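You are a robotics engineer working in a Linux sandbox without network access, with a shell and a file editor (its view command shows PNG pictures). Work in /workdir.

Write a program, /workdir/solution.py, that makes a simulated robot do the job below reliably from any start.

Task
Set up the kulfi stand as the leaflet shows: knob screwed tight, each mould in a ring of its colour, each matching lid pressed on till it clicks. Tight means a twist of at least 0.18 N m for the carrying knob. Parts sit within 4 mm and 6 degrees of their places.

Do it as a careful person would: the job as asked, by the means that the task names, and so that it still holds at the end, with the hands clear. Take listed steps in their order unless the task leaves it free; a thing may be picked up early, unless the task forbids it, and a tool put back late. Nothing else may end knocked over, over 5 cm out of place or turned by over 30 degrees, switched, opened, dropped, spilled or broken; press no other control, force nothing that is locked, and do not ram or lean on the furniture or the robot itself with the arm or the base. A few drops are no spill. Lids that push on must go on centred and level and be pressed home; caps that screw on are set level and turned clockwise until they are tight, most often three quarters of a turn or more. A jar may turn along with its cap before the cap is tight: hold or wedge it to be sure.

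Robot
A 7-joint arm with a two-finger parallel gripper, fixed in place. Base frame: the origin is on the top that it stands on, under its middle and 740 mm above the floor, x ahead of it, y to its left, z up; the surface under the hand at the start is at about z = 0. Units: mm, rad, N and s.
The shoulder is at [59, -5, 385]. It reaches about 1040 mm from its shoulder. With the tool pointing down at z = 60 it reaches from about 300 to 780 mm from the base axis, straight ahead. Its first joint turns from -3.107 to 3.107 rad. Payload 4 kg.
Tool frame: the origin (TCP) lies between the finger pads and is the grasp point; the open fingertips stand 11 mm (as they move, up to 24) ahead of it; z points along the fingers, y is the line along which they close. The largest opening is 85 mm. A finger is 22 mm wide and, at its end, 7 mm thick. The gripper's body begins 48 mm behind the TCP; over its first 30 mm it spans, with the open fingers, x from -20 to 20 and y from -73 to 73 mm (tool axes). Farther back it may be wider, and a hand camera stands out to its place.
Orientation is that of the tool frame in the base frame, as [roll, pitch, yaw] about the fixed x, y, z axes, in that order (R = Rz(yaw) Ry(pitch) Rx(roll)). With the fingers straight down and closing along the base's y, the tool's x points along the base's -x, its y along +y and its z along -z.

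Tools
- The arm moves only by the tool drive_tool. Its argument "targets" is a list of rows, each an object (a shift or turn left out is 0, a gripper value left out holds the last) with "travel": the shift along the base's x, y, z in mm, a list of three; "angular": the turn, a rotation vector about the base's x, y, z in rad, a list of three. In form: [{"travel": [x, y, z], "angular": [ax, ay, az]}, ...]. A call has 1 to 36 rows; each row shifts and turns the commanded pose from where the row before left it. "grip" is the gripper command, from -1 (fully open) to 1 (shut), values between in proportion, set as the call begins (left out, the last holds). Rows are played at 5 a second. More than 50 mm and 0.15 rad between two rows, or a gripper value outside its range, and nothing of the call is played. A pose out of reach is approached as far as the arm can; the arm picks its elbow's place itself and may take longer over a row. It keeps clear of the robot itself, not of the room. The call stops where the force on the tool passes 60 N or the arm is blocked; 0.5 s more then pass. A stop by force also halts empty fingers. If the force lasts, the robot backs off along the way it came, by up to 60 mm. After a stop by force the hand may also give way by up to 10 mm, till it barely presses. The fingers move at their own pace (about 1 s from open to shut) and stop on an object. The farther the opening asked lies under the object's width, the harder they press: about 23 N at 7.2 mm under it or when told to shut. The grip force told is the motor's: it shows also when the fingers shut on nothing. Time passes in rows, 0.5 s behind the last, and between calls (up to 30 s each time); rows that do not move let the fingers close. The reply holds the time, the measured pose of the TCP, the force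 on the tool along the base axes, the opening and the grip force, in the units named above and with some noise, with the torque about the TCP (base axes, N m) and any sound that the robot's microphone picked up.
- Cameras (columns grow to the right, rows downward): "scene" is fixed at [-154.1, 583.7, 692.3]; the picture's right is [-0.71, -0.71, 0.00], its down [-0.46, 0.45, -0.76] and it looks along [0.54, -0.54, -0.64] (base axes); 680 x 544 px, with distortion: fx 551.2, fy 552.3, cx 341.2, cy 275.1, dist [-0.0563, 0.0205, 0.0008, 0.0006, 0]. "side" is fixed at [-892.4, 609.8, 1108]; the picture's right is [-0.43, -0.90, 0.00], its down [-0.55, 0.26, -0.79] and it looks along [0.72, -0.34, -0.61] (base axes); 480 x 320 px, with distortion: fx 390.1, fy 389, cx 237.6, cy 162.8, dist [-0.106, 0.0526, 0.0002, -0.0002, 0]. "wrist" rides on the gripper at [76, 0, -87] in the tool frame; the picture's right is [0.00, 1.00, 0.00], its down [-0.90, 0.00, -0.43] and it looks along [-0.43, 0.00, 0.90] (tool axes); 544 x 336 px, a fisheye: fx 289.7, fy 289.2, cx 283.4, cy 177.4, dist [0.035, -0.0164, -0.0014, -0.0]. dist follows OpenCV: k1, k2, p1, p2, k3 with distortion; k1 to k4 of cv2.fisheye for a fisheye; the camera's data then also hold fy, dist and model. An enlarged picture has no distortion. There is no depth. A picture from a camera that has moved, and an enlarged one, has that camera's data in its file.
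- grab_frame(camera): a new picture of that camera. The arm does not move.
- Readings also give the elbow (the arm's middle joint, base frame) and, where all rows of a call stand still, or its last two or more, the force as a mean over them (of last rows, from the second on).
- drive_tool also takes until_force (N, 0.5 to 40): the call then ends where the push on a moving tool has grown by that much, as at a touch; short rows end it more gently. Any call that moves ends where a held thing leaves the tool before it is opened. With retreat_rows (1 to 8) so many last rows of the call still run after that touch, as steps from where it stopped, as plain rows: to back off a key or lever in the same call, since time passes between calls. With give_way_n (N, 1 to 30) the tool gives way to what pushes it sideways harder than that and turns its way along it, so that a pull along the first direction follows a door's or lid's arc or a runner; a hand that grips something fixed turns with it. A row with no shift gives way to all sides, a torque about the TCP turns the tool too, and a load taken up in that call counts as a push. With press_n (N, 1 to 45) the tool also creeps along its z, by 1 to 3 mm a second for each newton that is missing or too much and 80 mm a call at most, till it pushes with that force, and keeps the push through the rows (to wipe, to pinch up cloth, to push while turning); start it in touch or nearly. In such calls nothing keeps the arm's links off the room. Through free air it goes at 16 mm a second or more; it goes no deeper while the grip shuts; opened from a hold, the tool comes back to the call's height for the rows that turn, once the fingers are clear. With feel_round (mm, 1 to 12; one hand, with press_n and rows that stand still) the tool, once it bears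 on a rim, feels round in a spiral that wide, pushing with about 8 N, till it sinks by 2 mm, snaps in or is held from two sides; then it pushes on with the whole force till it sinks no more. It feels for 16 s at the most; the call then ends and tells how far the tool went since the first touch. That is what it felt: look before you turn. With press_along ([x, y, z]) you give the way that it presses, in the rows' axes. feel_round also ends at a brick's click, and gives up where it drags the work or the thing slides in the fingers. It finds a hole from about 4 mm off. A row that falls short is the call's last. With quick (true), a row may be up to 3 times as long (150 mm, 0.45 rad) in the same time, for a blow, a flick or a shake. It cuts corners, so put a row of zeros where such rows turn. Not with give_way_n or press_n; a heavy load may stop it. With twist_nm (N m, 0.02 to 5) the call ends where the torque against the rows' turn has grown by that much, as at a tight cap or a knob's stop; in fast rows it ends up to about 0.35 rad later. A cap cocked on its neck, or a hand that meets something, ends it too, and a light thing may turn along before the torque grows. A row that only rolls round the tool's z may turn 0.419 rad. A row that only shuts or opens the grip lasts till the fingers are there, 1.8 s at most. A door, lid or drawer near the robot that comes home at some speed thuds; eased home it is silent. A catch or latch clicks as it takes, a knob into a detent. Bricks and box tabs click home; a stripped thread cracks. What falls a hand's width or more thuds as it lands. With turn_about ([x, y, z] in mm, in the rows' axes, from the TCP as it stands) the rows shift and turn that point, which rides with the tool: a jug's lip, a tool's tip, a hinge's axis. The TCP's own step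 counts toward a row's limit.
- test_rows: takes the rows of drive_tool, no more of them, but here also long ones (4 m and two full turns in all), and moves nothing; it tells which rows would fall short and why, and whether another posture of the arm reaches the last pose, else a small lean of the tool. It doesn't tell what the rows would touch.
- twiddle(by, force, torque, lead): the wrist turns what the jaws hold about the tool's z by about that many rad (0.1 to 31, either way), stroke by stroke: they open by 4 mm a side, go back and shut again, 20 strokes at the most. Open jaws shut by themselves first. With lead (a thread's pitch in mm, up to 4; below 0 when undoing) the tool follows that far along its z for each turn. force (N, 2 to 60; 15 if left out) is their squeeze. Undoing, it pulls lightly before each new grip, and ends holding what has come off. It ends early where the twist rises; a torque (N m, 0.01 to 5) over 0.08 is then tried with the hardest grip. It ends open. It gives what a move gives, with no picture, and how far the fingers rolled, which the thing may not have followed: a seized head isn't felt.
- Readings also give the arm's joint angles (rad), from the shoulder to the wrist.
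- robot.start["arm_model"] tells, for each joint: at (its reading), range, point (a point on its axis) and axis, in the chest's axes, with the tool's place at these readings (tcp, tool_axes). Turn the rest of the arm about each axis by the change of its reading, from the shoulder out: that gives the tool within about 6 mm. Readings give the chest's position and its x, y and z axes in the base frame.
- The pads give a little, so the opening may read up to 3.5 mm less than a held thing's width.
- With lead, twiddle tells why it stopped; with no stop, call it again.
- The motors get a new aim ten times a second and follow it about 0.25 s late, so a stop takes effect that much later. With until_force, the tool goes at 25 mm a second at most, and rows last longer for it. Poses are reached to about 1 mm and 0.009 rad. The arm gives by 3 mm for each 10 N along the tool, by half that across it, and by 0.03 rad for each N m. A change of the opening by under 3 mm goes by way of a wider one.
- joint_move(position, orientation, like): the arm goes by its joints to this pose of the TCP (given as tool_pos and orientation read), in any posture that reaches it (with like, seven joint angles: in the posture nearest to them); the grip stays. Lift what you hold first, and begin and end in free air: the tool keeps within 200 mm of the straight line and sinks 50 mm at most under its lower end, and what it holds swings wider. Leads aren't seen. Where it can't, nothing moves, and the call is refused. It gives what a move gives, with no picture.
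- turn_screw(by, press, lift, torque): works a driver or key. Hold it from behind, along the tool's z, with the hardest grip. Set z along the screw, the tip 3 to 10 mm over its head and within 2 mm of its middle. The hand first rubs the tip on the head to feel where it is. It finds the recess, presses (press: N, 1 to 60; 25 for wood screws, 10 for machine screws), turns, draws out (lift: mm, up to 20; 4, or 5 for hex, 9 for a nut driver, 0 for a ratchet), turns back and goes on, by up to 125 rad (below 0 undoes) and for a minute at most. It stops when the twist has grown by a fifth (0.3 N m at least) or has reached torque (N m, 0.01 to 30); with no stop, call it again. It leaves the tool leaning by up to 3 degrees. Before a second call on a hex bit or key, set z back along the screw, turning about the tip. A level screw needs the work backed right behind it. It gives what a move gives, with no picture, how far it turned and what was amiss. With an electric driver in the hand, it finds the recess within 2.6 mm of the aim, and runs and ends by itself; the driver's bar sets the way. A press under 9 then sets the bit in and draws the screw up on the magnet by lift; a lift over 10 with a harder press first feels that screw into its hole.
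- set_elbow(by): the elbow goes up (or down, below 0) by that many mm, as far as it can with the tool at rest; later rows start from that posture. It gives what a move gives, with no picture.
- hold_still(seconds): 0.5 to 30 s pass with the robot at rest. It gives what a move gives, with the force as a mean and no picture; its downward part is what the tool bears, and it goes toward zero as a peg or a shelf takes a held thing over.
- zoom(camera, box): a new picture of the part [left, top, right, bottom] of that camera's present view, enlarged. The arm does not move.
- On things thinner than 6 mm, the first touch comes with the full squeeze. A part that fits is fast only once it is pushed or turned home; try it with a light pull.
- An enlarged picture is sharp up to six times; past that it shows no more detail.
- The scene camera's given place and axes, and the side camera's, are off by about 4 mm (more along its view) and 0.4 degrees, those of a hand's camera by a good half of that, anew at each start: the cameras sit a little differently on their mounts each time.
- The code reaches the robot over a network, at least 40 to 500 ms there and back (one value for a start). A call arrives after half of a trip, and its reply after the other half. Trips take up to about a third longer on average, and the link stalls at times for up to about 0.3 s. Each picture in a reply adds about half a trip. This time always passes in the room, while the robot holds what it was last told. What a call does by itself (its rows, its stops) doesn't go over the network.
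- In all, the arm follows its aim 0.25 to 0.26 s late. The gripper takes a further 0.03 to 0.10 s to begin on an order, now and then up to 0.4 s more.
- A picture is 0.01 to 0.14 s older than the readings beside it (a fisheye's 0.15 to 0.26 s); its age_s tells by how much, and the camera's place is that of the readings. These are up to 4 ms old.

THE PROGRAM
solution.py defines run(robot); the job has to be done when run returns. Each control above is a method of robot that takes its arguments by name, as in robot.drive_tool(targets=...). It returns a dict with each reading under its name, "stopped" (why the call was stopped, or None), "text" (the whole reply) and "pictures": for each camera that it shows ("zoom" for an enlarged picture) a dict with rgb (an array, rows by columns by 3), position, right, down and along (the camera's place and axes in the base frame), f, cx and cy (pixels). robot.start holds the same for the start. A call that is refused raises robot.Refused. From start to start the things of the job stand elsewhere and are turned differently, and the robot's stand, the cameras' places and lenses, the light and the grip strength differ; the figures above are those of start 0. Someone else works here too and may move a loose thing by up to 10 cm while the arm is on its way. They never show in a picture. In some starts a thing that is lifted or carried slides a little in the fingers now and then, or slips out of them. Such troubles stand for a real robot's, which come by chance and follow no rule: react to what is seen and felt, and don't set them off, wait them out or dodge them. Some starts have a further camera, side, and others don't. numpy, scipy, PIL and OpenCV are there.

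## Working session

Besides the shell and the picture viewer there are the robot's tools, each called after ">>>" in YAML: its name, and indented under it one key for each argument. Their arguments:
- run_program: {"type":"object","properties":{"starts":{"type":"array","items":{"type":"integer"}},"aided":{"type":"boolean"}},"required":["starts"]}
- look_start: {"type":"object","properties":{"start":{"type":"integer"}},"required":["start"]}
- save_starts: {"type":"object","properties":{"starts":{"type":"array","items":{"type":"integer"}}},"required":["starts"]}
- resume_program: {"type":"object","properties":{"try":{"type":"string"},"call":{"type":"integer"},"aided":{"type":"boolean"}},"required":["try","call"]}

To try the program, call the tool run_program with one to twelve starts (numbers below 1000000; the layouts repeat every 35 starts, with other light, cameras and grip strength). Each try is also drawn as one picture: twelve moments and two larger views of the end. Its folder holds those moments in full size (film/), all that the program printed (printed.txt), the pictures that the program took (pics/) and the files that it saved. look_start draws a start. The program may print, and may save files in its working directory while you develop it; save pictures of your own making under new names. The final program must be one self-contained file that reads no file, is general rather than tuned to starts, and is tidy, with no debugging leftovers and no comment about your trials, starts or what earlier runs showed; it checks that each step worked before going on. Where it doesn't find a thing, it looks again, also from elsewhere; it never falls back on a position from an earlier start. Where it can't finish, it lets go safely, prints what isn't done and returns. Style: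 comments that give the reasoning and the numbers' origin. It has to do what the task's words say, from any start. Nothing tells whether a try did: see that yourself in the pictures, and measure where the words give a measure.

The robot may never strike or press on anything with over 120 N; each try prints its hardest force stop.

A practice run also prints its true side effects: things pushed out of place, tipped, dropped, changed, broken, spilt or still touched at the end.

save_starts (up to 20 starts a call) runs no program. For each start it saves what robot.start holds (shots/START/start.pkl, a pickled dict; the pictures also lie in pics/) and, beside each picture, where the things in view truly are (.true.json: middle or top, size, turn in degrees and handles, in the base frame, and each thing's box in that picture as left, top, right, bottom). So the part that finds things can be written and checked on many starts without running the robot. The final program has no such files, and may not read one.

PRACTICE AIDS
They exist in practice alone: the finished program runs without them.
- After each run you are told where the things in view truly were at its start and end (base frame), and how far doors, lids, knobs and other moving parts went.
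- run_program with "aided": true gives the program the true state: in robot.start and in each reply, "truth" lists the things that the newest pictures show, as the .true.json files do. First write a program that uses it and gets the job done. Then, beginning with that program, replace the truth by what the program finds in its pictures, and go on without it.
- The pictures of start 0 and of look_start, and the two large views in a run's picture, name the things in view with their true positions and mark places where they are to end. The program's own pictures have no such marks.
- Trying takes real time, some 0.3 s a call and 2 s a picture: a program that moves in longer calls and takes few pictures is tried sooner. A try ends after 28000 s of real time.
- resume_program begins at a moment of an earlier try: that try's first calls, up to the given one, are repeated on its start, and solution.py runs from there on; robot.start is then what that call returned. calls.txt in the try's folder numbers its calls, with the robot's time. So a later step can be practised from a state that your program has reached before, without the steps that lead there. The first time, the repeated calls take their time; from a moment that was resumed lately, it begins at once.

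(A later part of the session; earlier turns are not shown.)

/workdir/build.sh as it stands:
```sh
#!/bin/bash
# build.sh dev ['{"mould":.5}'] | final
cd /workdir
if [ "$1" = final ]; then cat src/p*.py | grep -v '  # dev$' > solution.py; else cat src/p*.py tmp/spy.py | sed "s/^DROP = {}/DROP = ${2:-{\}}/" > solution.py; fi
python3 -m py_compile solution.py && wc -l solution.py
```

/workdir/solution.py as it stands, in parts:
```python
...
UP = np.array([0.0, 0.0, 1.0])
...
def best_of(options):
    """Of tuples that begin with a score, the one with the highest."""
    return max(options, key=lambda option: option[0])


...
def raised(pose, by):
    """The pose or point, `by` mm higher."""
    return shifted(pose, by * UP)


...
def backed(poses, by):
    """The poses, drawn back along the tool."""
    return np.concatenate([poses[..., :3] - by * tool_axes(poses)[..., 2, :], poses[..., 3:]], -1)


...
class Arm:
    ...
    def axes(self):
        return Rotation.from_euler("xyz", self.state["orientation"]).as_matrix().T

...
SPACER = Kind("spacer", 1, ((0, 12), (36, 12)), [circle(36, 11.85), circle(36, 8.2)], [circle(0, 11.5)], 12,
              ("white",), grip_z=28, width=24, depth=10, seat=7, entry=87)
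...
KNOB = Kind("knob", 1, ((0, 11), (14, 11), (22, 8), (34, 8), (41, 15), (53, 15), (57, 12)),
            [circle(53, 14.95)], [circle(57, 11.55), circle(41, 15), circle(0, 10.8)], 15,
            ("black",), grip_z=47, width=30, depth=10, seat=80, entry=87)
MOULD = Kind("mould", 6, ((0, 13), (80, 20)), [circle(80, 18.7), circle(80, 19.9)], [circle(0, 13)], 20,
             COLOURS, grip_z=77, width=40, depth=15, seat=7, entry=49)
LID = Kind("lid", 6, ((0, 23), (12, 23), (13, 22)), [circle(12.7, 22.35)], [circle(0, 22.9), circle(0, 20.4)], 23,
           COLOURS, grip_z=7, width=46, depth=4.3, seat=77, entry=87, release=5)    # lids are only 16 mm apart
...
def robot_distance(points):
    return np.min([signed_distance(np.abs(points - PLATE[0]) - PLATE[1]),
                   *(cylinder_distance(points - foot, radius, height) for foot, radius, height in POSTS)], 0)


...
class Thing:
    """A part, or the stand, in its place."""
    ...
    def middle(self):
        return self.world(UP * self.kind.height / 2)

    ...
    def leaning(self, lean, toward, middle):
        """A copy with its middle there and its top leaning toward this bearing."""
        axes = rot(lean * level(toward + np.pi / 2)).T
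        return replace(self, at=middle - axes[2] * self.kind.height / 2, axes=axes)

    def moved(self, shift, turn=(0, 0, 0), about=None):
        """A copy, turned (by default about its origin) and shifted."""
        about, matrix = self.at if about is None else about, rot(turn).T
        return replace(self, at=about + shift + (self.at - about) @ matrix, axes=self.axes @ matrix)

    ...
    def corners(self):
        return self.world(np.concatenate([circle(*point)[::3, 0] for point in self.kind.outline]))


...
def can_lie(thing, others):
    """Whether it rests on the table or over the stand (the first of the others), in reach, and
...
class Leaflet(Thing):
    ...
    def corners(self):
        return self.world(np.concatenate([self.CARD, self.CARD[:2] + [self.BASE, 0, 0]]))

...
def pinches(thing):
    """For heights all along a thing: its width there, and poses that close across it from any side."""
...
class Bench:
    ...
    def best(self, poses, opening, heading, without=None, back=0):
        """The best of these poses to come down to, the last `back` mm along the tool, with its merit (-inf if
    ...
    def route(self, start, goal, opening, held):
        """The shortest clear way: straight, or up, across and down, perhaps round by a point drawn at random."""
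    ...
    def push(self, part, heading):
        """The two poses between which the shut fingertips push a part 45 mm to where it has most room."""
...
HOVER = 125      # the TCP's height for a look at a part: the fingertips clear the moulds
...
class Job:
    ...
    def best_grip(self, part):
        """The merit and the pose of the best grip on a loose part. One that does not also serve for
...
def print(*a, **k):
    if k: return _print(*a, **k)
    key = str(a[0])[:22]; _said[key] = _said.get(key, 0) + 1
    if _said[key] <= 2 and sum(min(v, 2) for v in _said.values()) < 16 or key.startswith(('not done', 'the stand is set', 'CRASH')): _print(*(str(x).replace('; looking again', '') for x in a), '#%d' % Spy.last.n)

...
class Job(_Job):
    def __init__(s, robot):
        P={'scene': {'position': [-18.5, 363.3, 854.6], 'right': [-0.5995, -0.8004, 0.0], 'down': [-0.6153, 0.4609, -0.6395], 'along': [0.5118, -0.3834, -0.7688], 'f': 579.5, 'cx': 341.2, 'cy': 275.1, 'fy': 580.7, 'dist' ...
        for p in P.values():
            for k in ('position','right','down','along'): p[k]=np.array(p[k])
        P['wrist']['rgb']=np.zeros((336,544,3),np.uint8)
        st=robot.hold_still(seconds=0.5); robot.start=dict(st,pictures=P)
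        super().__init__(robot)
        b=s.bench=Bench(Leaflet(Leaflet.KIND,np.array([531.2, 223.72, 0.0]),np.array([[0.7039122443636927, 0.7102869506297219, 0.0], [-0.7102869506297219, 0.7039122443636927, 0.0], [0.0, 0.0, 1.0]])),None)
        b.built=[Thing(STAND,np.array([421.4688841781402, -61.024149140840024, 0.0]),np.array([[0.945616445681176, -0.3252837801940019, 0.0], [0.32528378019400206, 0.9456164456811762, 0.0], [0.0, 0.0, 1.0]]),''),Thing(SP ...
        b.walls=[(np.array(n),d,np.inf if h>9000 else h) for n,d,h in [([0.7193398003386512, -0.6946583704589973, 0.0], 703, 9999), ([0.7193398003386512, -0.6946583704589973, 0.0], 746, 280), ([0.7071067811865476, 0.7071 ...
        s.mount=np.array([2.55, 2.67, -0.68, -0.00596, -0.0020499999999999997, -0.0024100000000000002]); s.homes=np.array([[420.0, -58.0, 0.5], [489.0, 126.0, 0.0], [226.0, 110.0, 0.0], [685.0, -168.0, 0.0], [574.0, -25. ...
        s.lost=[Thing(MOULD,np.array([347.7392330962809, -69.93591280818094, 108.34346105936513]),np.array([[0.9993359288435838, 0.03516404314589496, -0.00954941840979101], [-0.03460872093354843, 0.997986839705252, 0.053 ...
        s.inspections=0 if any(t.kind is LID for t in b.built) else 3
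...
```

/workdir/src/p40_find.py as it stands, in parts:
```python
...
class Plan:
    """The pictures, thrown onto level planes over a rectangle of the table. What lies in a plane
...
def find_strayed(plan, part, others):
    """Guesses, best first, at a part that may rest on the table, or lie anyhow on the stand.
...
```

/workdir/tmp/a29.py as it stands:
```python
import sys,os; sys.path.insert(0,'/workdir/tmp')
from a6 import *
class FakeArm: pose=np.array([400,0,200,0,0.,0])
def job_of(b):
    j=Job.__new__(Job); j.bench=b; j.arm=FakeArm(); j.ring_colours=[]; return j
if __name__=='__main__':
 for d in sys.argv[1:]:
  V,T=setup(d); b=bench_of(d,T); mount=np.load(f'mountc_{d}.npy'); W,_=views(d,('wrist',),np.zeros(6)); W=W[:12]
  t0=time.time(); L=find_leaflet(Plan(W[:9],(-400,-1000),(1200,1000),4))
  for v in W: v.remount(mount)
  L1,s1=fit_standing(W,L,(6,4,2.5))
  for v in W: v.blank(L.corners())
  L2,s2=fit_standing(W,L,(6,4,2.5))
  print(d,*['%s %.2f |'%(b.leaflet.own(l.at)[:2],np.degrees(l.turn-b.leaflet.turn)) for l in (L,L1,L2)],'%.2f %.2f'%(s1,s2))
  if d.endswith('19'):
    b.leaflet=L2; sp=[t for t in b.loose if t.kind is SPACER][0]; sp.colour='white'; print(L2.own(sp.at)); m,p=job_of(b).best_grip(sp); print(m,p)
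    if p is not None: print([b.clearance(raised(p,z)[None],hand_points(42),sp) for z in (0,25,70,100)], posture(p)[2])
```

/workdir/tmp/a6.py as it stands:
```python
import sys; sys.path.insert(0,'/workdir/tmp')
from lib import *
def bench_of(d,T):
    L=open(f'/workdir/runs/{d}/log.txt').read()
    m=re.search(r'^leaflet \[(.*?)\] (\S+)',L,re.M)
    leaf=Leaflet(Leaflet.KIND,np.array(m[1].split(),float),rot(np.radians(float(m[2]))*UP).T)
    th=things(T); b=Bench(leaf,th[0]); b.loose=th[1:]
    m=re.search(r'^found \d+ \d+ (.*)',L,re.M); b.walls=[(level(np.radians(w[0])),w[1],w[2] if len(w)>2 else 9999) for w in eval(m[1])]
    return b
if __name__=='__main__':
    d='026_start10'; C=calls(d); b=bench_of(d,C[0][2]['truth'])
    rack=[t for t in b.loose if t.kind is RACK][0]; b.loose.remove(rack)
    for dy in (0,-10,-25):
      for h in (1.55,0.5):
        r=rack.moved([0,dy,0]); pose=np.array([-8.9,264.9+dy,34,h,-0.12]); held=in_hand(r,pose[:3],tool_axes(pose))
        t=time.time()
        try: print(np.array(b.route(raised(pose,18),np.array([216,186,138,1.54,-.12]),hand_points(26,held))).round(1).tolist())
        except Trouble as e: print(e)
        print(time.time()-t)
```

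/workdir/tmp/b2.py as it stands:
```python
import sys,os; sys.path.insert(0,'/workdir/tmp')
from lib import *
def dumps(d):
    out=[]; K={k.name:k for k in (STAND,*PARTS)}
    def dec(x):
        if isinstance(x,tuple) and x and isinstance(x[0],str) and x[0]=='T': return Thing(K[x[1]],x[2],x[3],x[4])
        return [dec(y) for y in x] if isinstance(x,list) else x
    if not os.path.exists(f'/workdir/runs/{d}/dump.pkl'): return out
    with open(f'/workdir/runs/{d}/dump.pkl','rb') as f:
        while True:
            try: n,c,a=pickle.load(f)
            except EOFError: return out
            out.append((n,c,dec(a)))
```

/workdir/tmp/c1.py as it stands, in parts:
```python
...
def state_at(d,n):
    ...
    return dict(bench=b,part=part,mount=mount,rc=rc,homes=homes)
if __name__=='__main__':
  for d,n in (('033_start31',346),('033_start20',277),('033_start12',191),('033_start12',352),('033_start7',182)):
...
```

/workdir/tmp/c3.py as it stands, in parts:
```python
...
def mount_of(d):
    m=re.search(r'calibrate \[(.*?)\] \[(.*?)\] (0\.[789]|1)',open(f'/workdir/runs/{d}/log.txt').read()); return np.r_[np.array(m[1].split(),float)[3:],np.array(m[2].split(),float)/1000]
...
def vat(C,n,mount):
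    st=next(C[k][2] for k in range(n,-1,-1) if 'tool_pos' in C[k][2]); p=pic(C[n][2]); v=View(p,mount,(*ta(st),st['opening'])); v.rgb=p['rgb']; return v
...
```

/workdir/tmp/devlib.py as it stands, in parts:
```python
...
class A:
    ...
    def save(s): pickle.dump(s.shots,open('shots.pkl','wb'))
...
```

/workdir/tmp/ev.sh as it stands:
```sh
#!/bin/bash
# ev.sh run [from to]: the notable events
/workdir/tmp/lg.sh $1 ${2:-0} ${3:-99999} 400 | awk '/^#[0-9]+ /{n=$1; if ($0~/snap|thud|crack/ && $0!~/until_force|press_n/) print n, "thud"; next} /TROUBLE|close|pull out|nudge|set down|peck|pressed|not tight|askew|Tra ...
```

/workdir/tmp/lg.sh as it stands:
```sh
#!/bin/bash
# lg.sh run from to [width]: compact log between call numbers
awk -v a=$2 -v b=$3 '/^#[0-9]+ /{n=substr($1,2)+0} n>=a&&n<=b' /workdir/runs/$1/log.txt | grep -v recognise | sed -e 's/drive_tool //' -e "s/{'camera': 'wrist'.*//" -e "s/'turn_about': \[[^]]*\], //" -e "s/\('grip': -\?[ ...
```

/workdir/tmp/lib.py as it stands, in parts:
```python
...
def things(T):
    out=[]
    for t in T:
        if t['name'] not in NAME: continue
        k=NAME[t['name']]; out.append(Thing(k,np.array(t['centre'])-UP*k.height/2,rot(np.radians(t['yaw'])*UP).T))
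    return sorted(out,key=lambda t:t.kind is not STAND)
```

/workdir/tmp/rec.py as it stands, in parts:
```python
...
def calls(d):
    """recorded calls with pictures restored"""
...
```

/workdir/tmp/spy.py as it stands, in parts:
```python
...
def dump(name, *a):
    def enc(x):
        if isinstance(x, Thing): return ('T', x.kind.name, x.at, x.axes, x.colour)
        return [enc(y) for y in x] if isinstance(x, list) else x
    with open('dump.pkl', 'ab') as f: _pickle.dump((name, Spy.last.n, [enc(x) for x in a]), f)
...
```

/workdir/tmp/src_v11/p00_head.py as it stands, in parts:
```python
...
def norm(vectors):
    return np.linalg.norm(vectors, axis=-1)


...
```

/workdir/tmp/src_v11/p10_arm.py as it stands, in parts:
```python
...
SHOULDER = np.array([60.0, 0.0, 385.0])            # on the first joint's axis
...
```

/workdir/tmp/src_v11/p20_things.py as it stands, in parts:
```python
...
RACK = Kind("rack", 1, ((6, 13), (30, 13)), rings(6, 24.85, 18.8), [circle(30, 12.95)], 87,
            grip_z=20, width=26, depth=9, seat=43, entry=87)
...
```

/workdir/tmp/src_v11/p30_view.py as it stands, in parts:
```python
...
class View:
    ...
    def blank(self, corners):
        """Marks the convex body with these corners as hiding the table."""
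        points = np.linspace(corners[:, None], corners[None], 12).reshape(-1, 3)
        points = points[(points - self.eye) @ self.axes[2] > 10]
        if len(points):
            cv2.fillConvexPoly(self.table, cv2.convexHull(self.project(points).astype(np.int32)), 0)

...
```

```bash
cd /workdir && tmp/lg.sh 048_start142 0 45 210 | grep -v "grab_frame\|zoom\|seen" | head -50; ./build.sh dev && cd tmp && python3 mkres.py 047_start143 85
```

```text
#1 hold_still {seconds: 0.5} t 719.8 [349.4, -74.7, 194.1] F [0.7, 0.4, -0.4] Mz 0.03 w 84.9  
#2 {grip: -1.0, n: 1, } t 720.9 [349.4, -74.7, 194.1] F [-0.6, 1.1, 0.0] Mz 0.0 w 84.9  
#3 {n: 5, d: [-1.7, 4.8, 65.9]} t 722.8 [348.0, -69.3, 259.9] F [-0.3, -0.5, -0.2] Mz 0.0 w 84.9  
#5 {n: 18, d: [-0.3, -0.6, -39.9]} t 727.6 [348.2, -69.2, 219.1] F [-0.7, -0.1, 0.1] Mz 0.03 w 84.9  
#7 {n: 18, d: [-0.5, -0.7, 20.9]} t 732.5 [347.2, -69.8, 240.6] F [0.4, 0.0, 0.9] Mz -0.02 w 84.9  
   stand [421.44 -60.74   0.  ] -18.9 0.65 truth [1.4, 0.3, -0.5, 0.1]
search green mould [347.74 -69.94 108.34]
#9 {n: 6, d: [-109.5, 5.8, 14.1]} t 741.7 [238.2, -62.3, 253.7] F [0.3, -0.2, 0.2] Mz 0.0 w 84.9  
#11 {n: 18, d: [10.6, -5.7, -14.6]} t 746.6 [249.1, -69.3, 239.1] F [-0.5, 0.2, 0.5] Mz -0.02 w 84.9  
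#13 {n: 18, d: [10.8, -2.7, -10.2]} t 751.5 [259.5, -72.1, 228.9] F [-0.4, 0.2, 0.5] Mz -0.01 w 84.9  
     guesses [152. -30.  17.] [-0.6 -0.8  0.1] 0.80 92 | [152. -30.  17.] [-0.6 -0.8  0.1] 0.80 92 | [151. -31.  16.] [0.5 0.9 0.1] 0.44 12 | [151. -30.  17.] [-0.8 -0.5  0.1] 0.40 0 |
   close [159.74 -35.94  16.44] (array([151.83, -30.28,  17.33]), array([-0.61, -0.78,  0.09]), 0.80, ([0.8, -1.3, 0.3], {centre: [151.0, -29.0, 17.0], yaw: 161.0, tilt: 85, foot_top_z: [-11.0, 45.0]}))
pick green mould [176.38   1.1   12.95] merit -inf None
pull out green mould [151.83 -30.28  16.53] [-0.61 -0.78  0.09] merit -6.3 [180.6    6.5   26.89   0.91  -0.72  -0.  ] 26.875
#15 {grip: 0.17, n: 1, } t 758.8 [259.5, -72.1, 228.8] F [-0.2, 0.2, -0.3] Mz 0.0 w 35.2  
#16 {n: 15, d: [-68.7, 91.6, -183.1]} t 763.1 [189.6, 18.9, 45.8] F [0.4, -0.2, 0.7] Mz 0.01 w 35.2  
#17 {n: 1, d: [0.8, 0.4, -0.1]} t 764.1 [191.2, 19.4, 45.6] F [0.3, 0.4, -0.6] Mz -0.04 w 35.2  
#18 {until_force: 6, n: 2, d: [-10.6, -12.9, -18.7]} t 765.9 [180.6, 6.4, 27.3] F [-0.3, 0.8, -0.5] Mz 0.01 w 35.2  
#19 {grip: 1.0, n: 1, } t 767.3 [180.9, 6.8, 27.3] F [-0.2, -0.7, 0.8] Mz 0.03 w 28.6  
#20 {n: 6, d: [0.0, 0.0, 100.0]} t 769.3 [180.9, 6.8, 126.6] F [1.3, 1.2, 0.4] Mz 0.0 w 28.2  
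set down green mould -1.483518613845435 6 [339.26 214.77  13.36] 7.2355426430841945 [341.13 221.77  33.73   1.31  -0.71   0.  ]
#21 {n: 10, d: [160.2, 215.0, -72.9]} t 775.7 [340.7, 223.3, 54.4] F [0.7, 0.1, 1.3] Mz 0.0 w 28.2  
#22 {until_force: 3, n: 2, d: [0.0, 0.0, -43.9]} t 777.9 [342.1, 223.0, 27.5] F [0.6, 0.2, 0.7] Mz 0.01 w 28.2 stopped in row 2: the force on the tool changed by as much as was asked; the commanded pose now lie
#23 {grip: -0.36, n: 1, } t 779.4 [342.1, 222.9, 27.5] F [0.3, -0.1, 0.2] Mz 0.0 w 58.3  
#24 {n: 6, d: [0.0, 0.0, 117.5]} t 781.4 [341.1, 221.6, 145.9] F [-0.9, -0.2, 0.9] Mz 0.0 w 58.3  
#25 {grip: -1.0, n: 1, } t 782.8 [341.1, 221.6, 145.8] F [0.1, 0.2, 1.2] Mz -0.03 w 85.1  
#26 {n: 14, d: [-0.9, -5.7, 114.2]} t 786.5 [341.0, 216.4, 261.1] F [0.1, 0.5, -0.2] Mz 0.03 w 85.1  
#28 {n: 18, d: [-0.8, -0.5, -41.1]} t 791.3 [339.6, 215.9, 221.1] F [-0.1, 0.5, 0.1] Mz 0.01 w 85.1  
#30 {n: 18, d: [0.6, -0.0, 18.9]} t 796.2 [338.4, 216.0, 239.9] F [0.3, -0.4, 0.3] Mz -0.03 w 85.1  
search green mould [340.23 215.87  13.2 ]
#32 {n: 5, d: [-8.2, -42.1, -51.7]} t 804.3 [330.0, 173.1, 188.5] F [-0.7, 0.6, 0.0] Mz 0.01 w 85.1  
#34 {n: 18, d: [0.2, 0.8, -40.3]} t 809.2 [330.1, 176.0, 148.0] F [0.4, 0.1, 0.5] Mz -0.02 w 85.1  
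#36 {n: 18, d: [0.1, -2.1, 20.2]} t 814.0 [330.7, 174.3, 167.4] F [-0.9, 0.1, 0.4] Mz 0.01 w 85.1  
     guesses [330. 175.  17.] [-0.3 -1.   0.1] 0.75 116 | [330. 175.  17.] [-0.3 -1.   0.1] 0.75 115 | [330. 175.  17.] [-0.3 -1.   0.1] 0.74 115 | [328. 173.  16.] [0.5 0.9 0.1] 0.38 -6 |
   close [330.23 173.87  16.44] (array([330.15, 175.34,  17.09]), array([-0.26, -0.96,  0.09]), 0.75, ([0.1, -0.7, 0.1], {centre: [330.0, 176.0, 17.0], yaw: -176.0, tilt: 85, foot_top_z: [-11.0, 45.0]}))
pick green mould [340.49 213.81  12.95] merit -16.8 [318.83 133.26  23.59   1.31   1.08   0.  ]
#38 {grip: -0.36, n: 1, } t 821.4 [330.8, 174.2, 167.4] F [0.2, -0.1, 0.2] Mz -0.04 w 58.4  
#39 {n: 15, d: [-12.0, -40.9, -42.4]} t 825.3 [318.3, 132.3, 125.1] F [-0.1, 0.6, 0.0] Mz 0.0 w 58.4  
#40 set_elbow {by: 300} t 830.0 [318.6, 132.3, 125.1] F [0.3, 0.4, 0.0] Mz 0.01 w 58.4  {out of reach, approached as far as the arm can: row 1}
#41 {until_force: 6, n: 5, d: [0.2, 1.0, -64.4]} t 833.8 [319.6, 132.3, 60.9] F [0.4, 0.8, 0.4] Mz 0.02 w 58.4  
#42 {n: 1, d: [-0.5, 0.7, -0.1]} t 834.7 [318.4, 133.2, 60.9] F [0.4, -0.5, -0.3] Mz 0.04 w 58.4  
#43 {until_force: 6, n: 2, d: [0.4, 0.1, -37.3]} t 837.0 [320.2, 133.0, 22.9] F [0.1, 0.0, 0.3] Mz -0.02 w 58.4  
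#44 {grip: 1.0, n: 1, } t 839.1 [320.1, 133.1, 22.9] F [-1.1, 0.1, 0.5] Mz -0.02 w 38.9  
#45 {n: 3, d: [0.0, 0.0, 18.0]} t 840.5 [320.4, 134.3, 41.3] F [-0.5, 0.0, 0.2] Mz -0.01 w 38.9  
place green mould [409.49   0.1    7.  ] merit 18.9 [410.08   2.32  90.79   1.31  -0.4    0.  ]
2119 solution.py
dumps [59, 85, 111, 138, 164, 192, 218, 245, 265, 279, 305, 332, 358, 385, 411, 437, 451, 459, 485, 511, 537, 564, 590, 616, 631, 646, 672, 699, 725, 751, 777, 803, 824, 838, 865, 891]
white spacer ['', '', '', '', '', ''] ['stand'] ['rack', 'black knob', 'pink mould', 'pink mould', 'yellow mould', 'yellow mould', 'green mould', 'green mould', 'pink lid', 'pink lid', 'yellow lid', 'yellow lid', 'green lid', 'green lid']
```

>>> resume_program:
  try: "047_start143"
  call: 79
  aided: true

```text
start 143: the program ran to its end; ended at 954 s after 398 calls; force stops 0; side effects: none; picture: runs/049_start143/film.png
truly, at the start (base frame, mm): kulfi stand middle [332.0, -115.0, 44.0], turned 139.0 degrees; spacer tube middle [709.0, 76.0, 18.0], turned 162.0 degrees; ring rack middle [347.0, 187.0, 15.0], turned -18.0 degrees; kulfi mould middle [336.0, -305.0, 40.0], turned 13.0 degrees; kulfi mould middle [518.0, -38.0, 40.0], turned 158.0 degrees; kulfi mould middle [607.0, -22.0, 40.0], turned -63.0 degrees; kulfi mould middle [564.0, -176.0, 40.0], turned 150.0 degrees; kulfi mould middle [703.0, -58.0, 40.0], turned -108.0 degrees; kulfi mould middle [654.0, -191.0, 40.0], turned -134.0 degrees; carrying knob middle [475.0, 54.0, 29.0], turned -128.0 degrees; mould lid middle [557.0, 90.0, 7.0], turned -158.0 degrees; mould lid middle [434.0, -239.0, 7.0], turned -166.0 degrees; mould lid middle [605.0, -242.0, 7.0], turned 46.0 degrees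; mould lid middle [408.0, 24.0, 7.0], turned -40.0 degrees; mould lid middle [735.0, -161.0, 7.0], turned -31.0 degrees; mould lid middle [506.0, -278.0, 7.0], turned -130.0 degrees
truly, at the end (base frame, mm): kulfi stand middle [332.0, -115.0, 44.0], turned 138.0 degrees; spacer tube middle [332.0, -115.0, 25.0], turned 168.0 degrees; ring rack middle [333.0, -116.0, 58.0], turned -43.0 degrees; kulfi mould middle [379.0, -158.0, 47.0], turned 71.0 degrees; kulfi mould middle [392.0, -96.0, 47.0], turned 101.0 degrees; kulfi mould middle [319.0, -177.0, 47.0], turned -140.0 degrees; kulfi mould middle [287.0, -74.0, 47.0], turned -126.0 degrees; kulfi mould middle [274.0, -134.0, 47.0], turned -144.0 degrees; kulfi mould middle [345.0, -55.0, 47.0], turned -112.0 degrees; carrying knob middle [333.0, -115.0, 101.0], turned -148.0 degrees; mould lid middle [287.0, -74.0, 84.0], turned -73.0 degrees; mould lid middle [392.0, -96.0, 84.0], turned 157.0 degrees; mould lid middle [345.0, -55.0, 84.0], turned 97.0 degrees; mould lid middle [379.0, -158.0, 84.0], turned -26.0 degrees; mould lid middle [274.0, -134.0, 84.0], turned 115.0 degrees; mould lid middle [319.0, -177.0, 84.0], turned -132.0 degrees
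the white spacer is not near [463. -90.] #51
the stand is set up #398
```

```bash
cd /workdir && cp tmp/final_v11.py solution.py; W=210 tmp/ev.sh 049_start143 0 90; cd tmp; cat > h3.py <<'EOF'
from c1 import *
from multiprocessing import Pool
import lib
lib.truth=lambda *a:''
s=state_at('047_start142',321); b=s['bench']; b.loose=[]; b.walls=[]
job=job_of(b); job.ring_colours=s['rc']
def one(seed):
    r=np.random.default_rng(seed); kind=[SPACER,KNOB,MOULD,LID][seed%4]
    while True:
        m=np.r_[r.uniform([-100,-330],[300,330]),0]
        lean=kind.lying if kind is not LID else r.choice([0,np.pi])
        t=Thing(kind,m,colour=kind.colours[-1]).leaning(lean,r.uniform(0,6.3),m); t=t.moved(-t.lowest*UP)
        g=robot_distance(t.corners()).min()
        if 0<g<(8 if seed%8<4 else 90) and can_lie(t,b.things()): break
    b.loose=[t]; how='-'
    def way(p,op):
        try: b.route(np.array([350,0,240,0,0,0.]),p,op,None); return ''
        except Trouble: return '!'
    merit,pose=job.best_grip(t)
    if merit>-np.inf: how='g'+way(raised(pose,max(HOVER-pose[2],55)),kind.width+18)
    else:
        merit,pose,w=best_of((*b.best(poses, width + 8, 0, back=25), width) for width, poses in pinches(t)) if not t.standing else (-np.inf,0,0)
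        if merit>-np.inf: how='p'+way(backed(pose,25),w+8)
        else:
            P=b.push(t,0)
            if P: how='n'+way(raised(P[0],40),0)
    return kind.name,t.middle[:2].round(),round(g),how,t.axes[2].round(1)
if __name__=='__main__':
    with Pool(4) as p: R=p.map(one,range(320))
    from collections import Counter
    for k in ('spacer','knob','mould','lid'): print(k,Counter(r[3] for r in R if r[0]==k))
    im=np.full((700,440,3),255,np.uint8); X,Y=np.meshgrid(np.arange(-120,320),np.arange(350,-350,-1))
    im[robot_distance(np.stack([X,Y,0*X+85],-1))<0]=210; im[robot_distance(np.stack([X,Y,0*X+10],-1))<0]=160
    col={'g':(0,160,0),'p':(0,0,255),'n':(255,160,0),'-':(255,0,0)}
    for k,m,g,h,a in R:
        cv2.putText(im,k[0].upper()+h[1:],(int(m[0]+120-4),int(350-m[1]+4)),0,0.4,col[h[0]],1)
    from PIL import Image; Image.fromarray(im).save('v.png')
EOF
nproc; time OMP_NUM_THREADS=1 timeout 550 python3 h3.py
```

```text
#14 close [199.92 55. 12. ] ([202.27, 54.81, 12.07]), [-0. , 0.98, -0.01]), 0.91, ([0.3, -0.2, 0.1], {centre: [202.0, 55.0, 12.0], tilt: 90, 
#14 pick white spacer [205.9 37. 12.25] merit -56. [202. 74. 35. 1. -0. 0. ]
#20 set down white spacer 0.0 6 [462. -89. 0.27] -1. [ 460. -113. 43. 1. 0. 0. ]
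#39 close [396.94 -96. 19. ] ([394.55, -91.81, 13.08]), [-0.94, -0.34, 0.02]), 0.46, ([-73.5, -1.8, -4.9], {centre: [468.0, -90.0, 18.0], tilt: 180, 
#45 close [ 378.94 -156. 25. ] ([ 378. , -155.91, 17.66]), [ 0.46, -0.89, -0.02]), 0.44, ([-89.6, -65.9, -0.3], {centre: [468.0, -90.0, 18.0], tilt: 180, 
#51 close [ 402.94 -120. 91. ] ([ 402.87, -104.97, 73.28]), [ 0. , -0.07, -0.98]), 0.31, ([-65.1, -15.0, 55.3], {centre: [468.0, -90.0, 18.0], tilt: 180, 
#51 ! the white spacer is not near [463. -90.]
#66 close [468.26 -88. 18. ] ([467.79, -89.55, 17.96]), [-0.01, 0.01, 1. ]), 0.84, ([-0.2, 0.5, -0.0], {centre: [468.0, -90.0, 18.0], tilt: 180, 
2
spacer Counter({'-': 33, 'g': 28, 'p': 13, 'n': 6})
knob Counter({'g': 38, '-': 20, 'p': 18, 'n': 4})
mould Counter({'g': 38, '-': 19, 'p': 13, 'n': 10})
lid Counter({'g': 55, '-': 24, 'n': 1})
real	2m18.375s
user	4m17.433s
sys	0m10.670s
```

View /workdir/tmp/v.png

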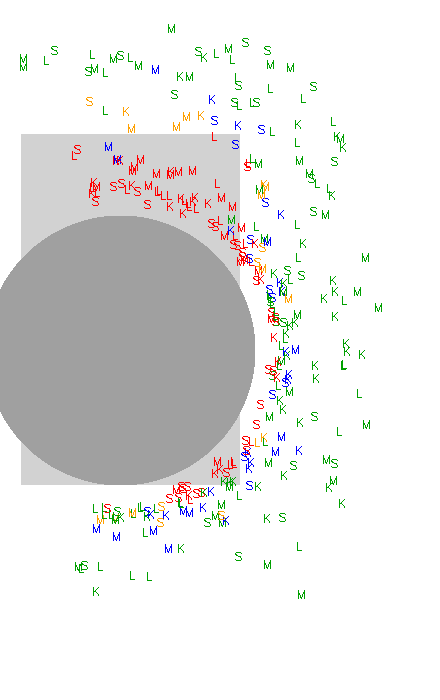

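```bash
cd /workdir/tmp; cat > h4.py <<'EOF'
from c1 import *
from c3 import vat,mount_of
from multiprocessing import Pool
import lib
lib.truth=lambda *a:''
def one(d):
    out=[]
    try: C=calls(d); M=mount_of(d)
    except Exception: return out
    for _,n,a in dumps(d)[:5]:
        part,spot=a[:2]
        if norm(spot[:2])>470 or part.kind is RACK: continue
        try: s=state_at(d,n)
        except Exception: continue
        b=s['bench']; Z=[k for k in range(n,0,-1) if C[k][0]=='grab_frame'][:3]
        if n-Z[-1]>12: continue
        V=[vat(C,k,M) for k in Z]
        for v in V: v.blank(b.leaflet.corners())
        G=find_strayed(Plan(V,spot[:2]-330,spot[:2]+330,2),part,b.things()); top=[]
        for g in G:
            if all(norm((g.middle-t)[:2])>20 for t in top): top.append(g.middle)
            if len(top)==3: break
        out.append((d,n,str(part),[(k,t.round().tolist()) for k,t in enumerate(top) if norm((t-SHOULDER)[:2])<170]))
    return out
if __name__=='__main__':
    ds=[f.split('/')[3] for f in sorted(glob.glob('/workdir/runs/04[3457]_*/dump.pkl'))]
    with Pool(2) as p: R=sum(p.map(one,ds,1),[])
    print(len(R)); from collections import Counter; print(Counter(r[2].split()[-1] for r in R))
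    for r in R:
        if r[3]: print(r)
EOF
time OMP_NUM_THREADS=1 timeout 570 python3 h4.py
```

```text
26
Counter({'spacer': 12, 'knob': 8, 'mould': 4, 'lid': 2})
('047_start143', 85, 'white spacer', [(0, [200.0, 56.0, 12.0])])
('047_start143', 111, 'white spacer', [(0, [200.0, 56.0, 12.0])])
('047_start143', 138, 'white spacer', [(0, [201.0, 54.0, 12.0])])
real	1m9.979s
user	2m2.713s
sys	0m2.107s
```

```bash
cd /workdir && ./build.sh final && cp solution.py tmp/final_v12.py && rm -rf tmp/src_v12 && cp -r src tmp/src_v12 && diff tmp/final_v11.py solution.py; python3 tmp/unused.py; awk 'length>120' solution.py
```

```text
2002 solution.py
779c779,780
<             and 170 < norm((middle - SHOULDER)[:2]) < 1000 and abs(bearing(middle - SHOULDER)) < 2.1)
---
>             and robot_distance(middle) > 0
>             and norm((middle - SHOULDER)[:2]) < 1000 and abs(bearing(middle - SHOULDER)) < 2.1)
unused def run
no doc: ['__init__', 'misfits', 'attempt', '__init__', 'attempt']
```

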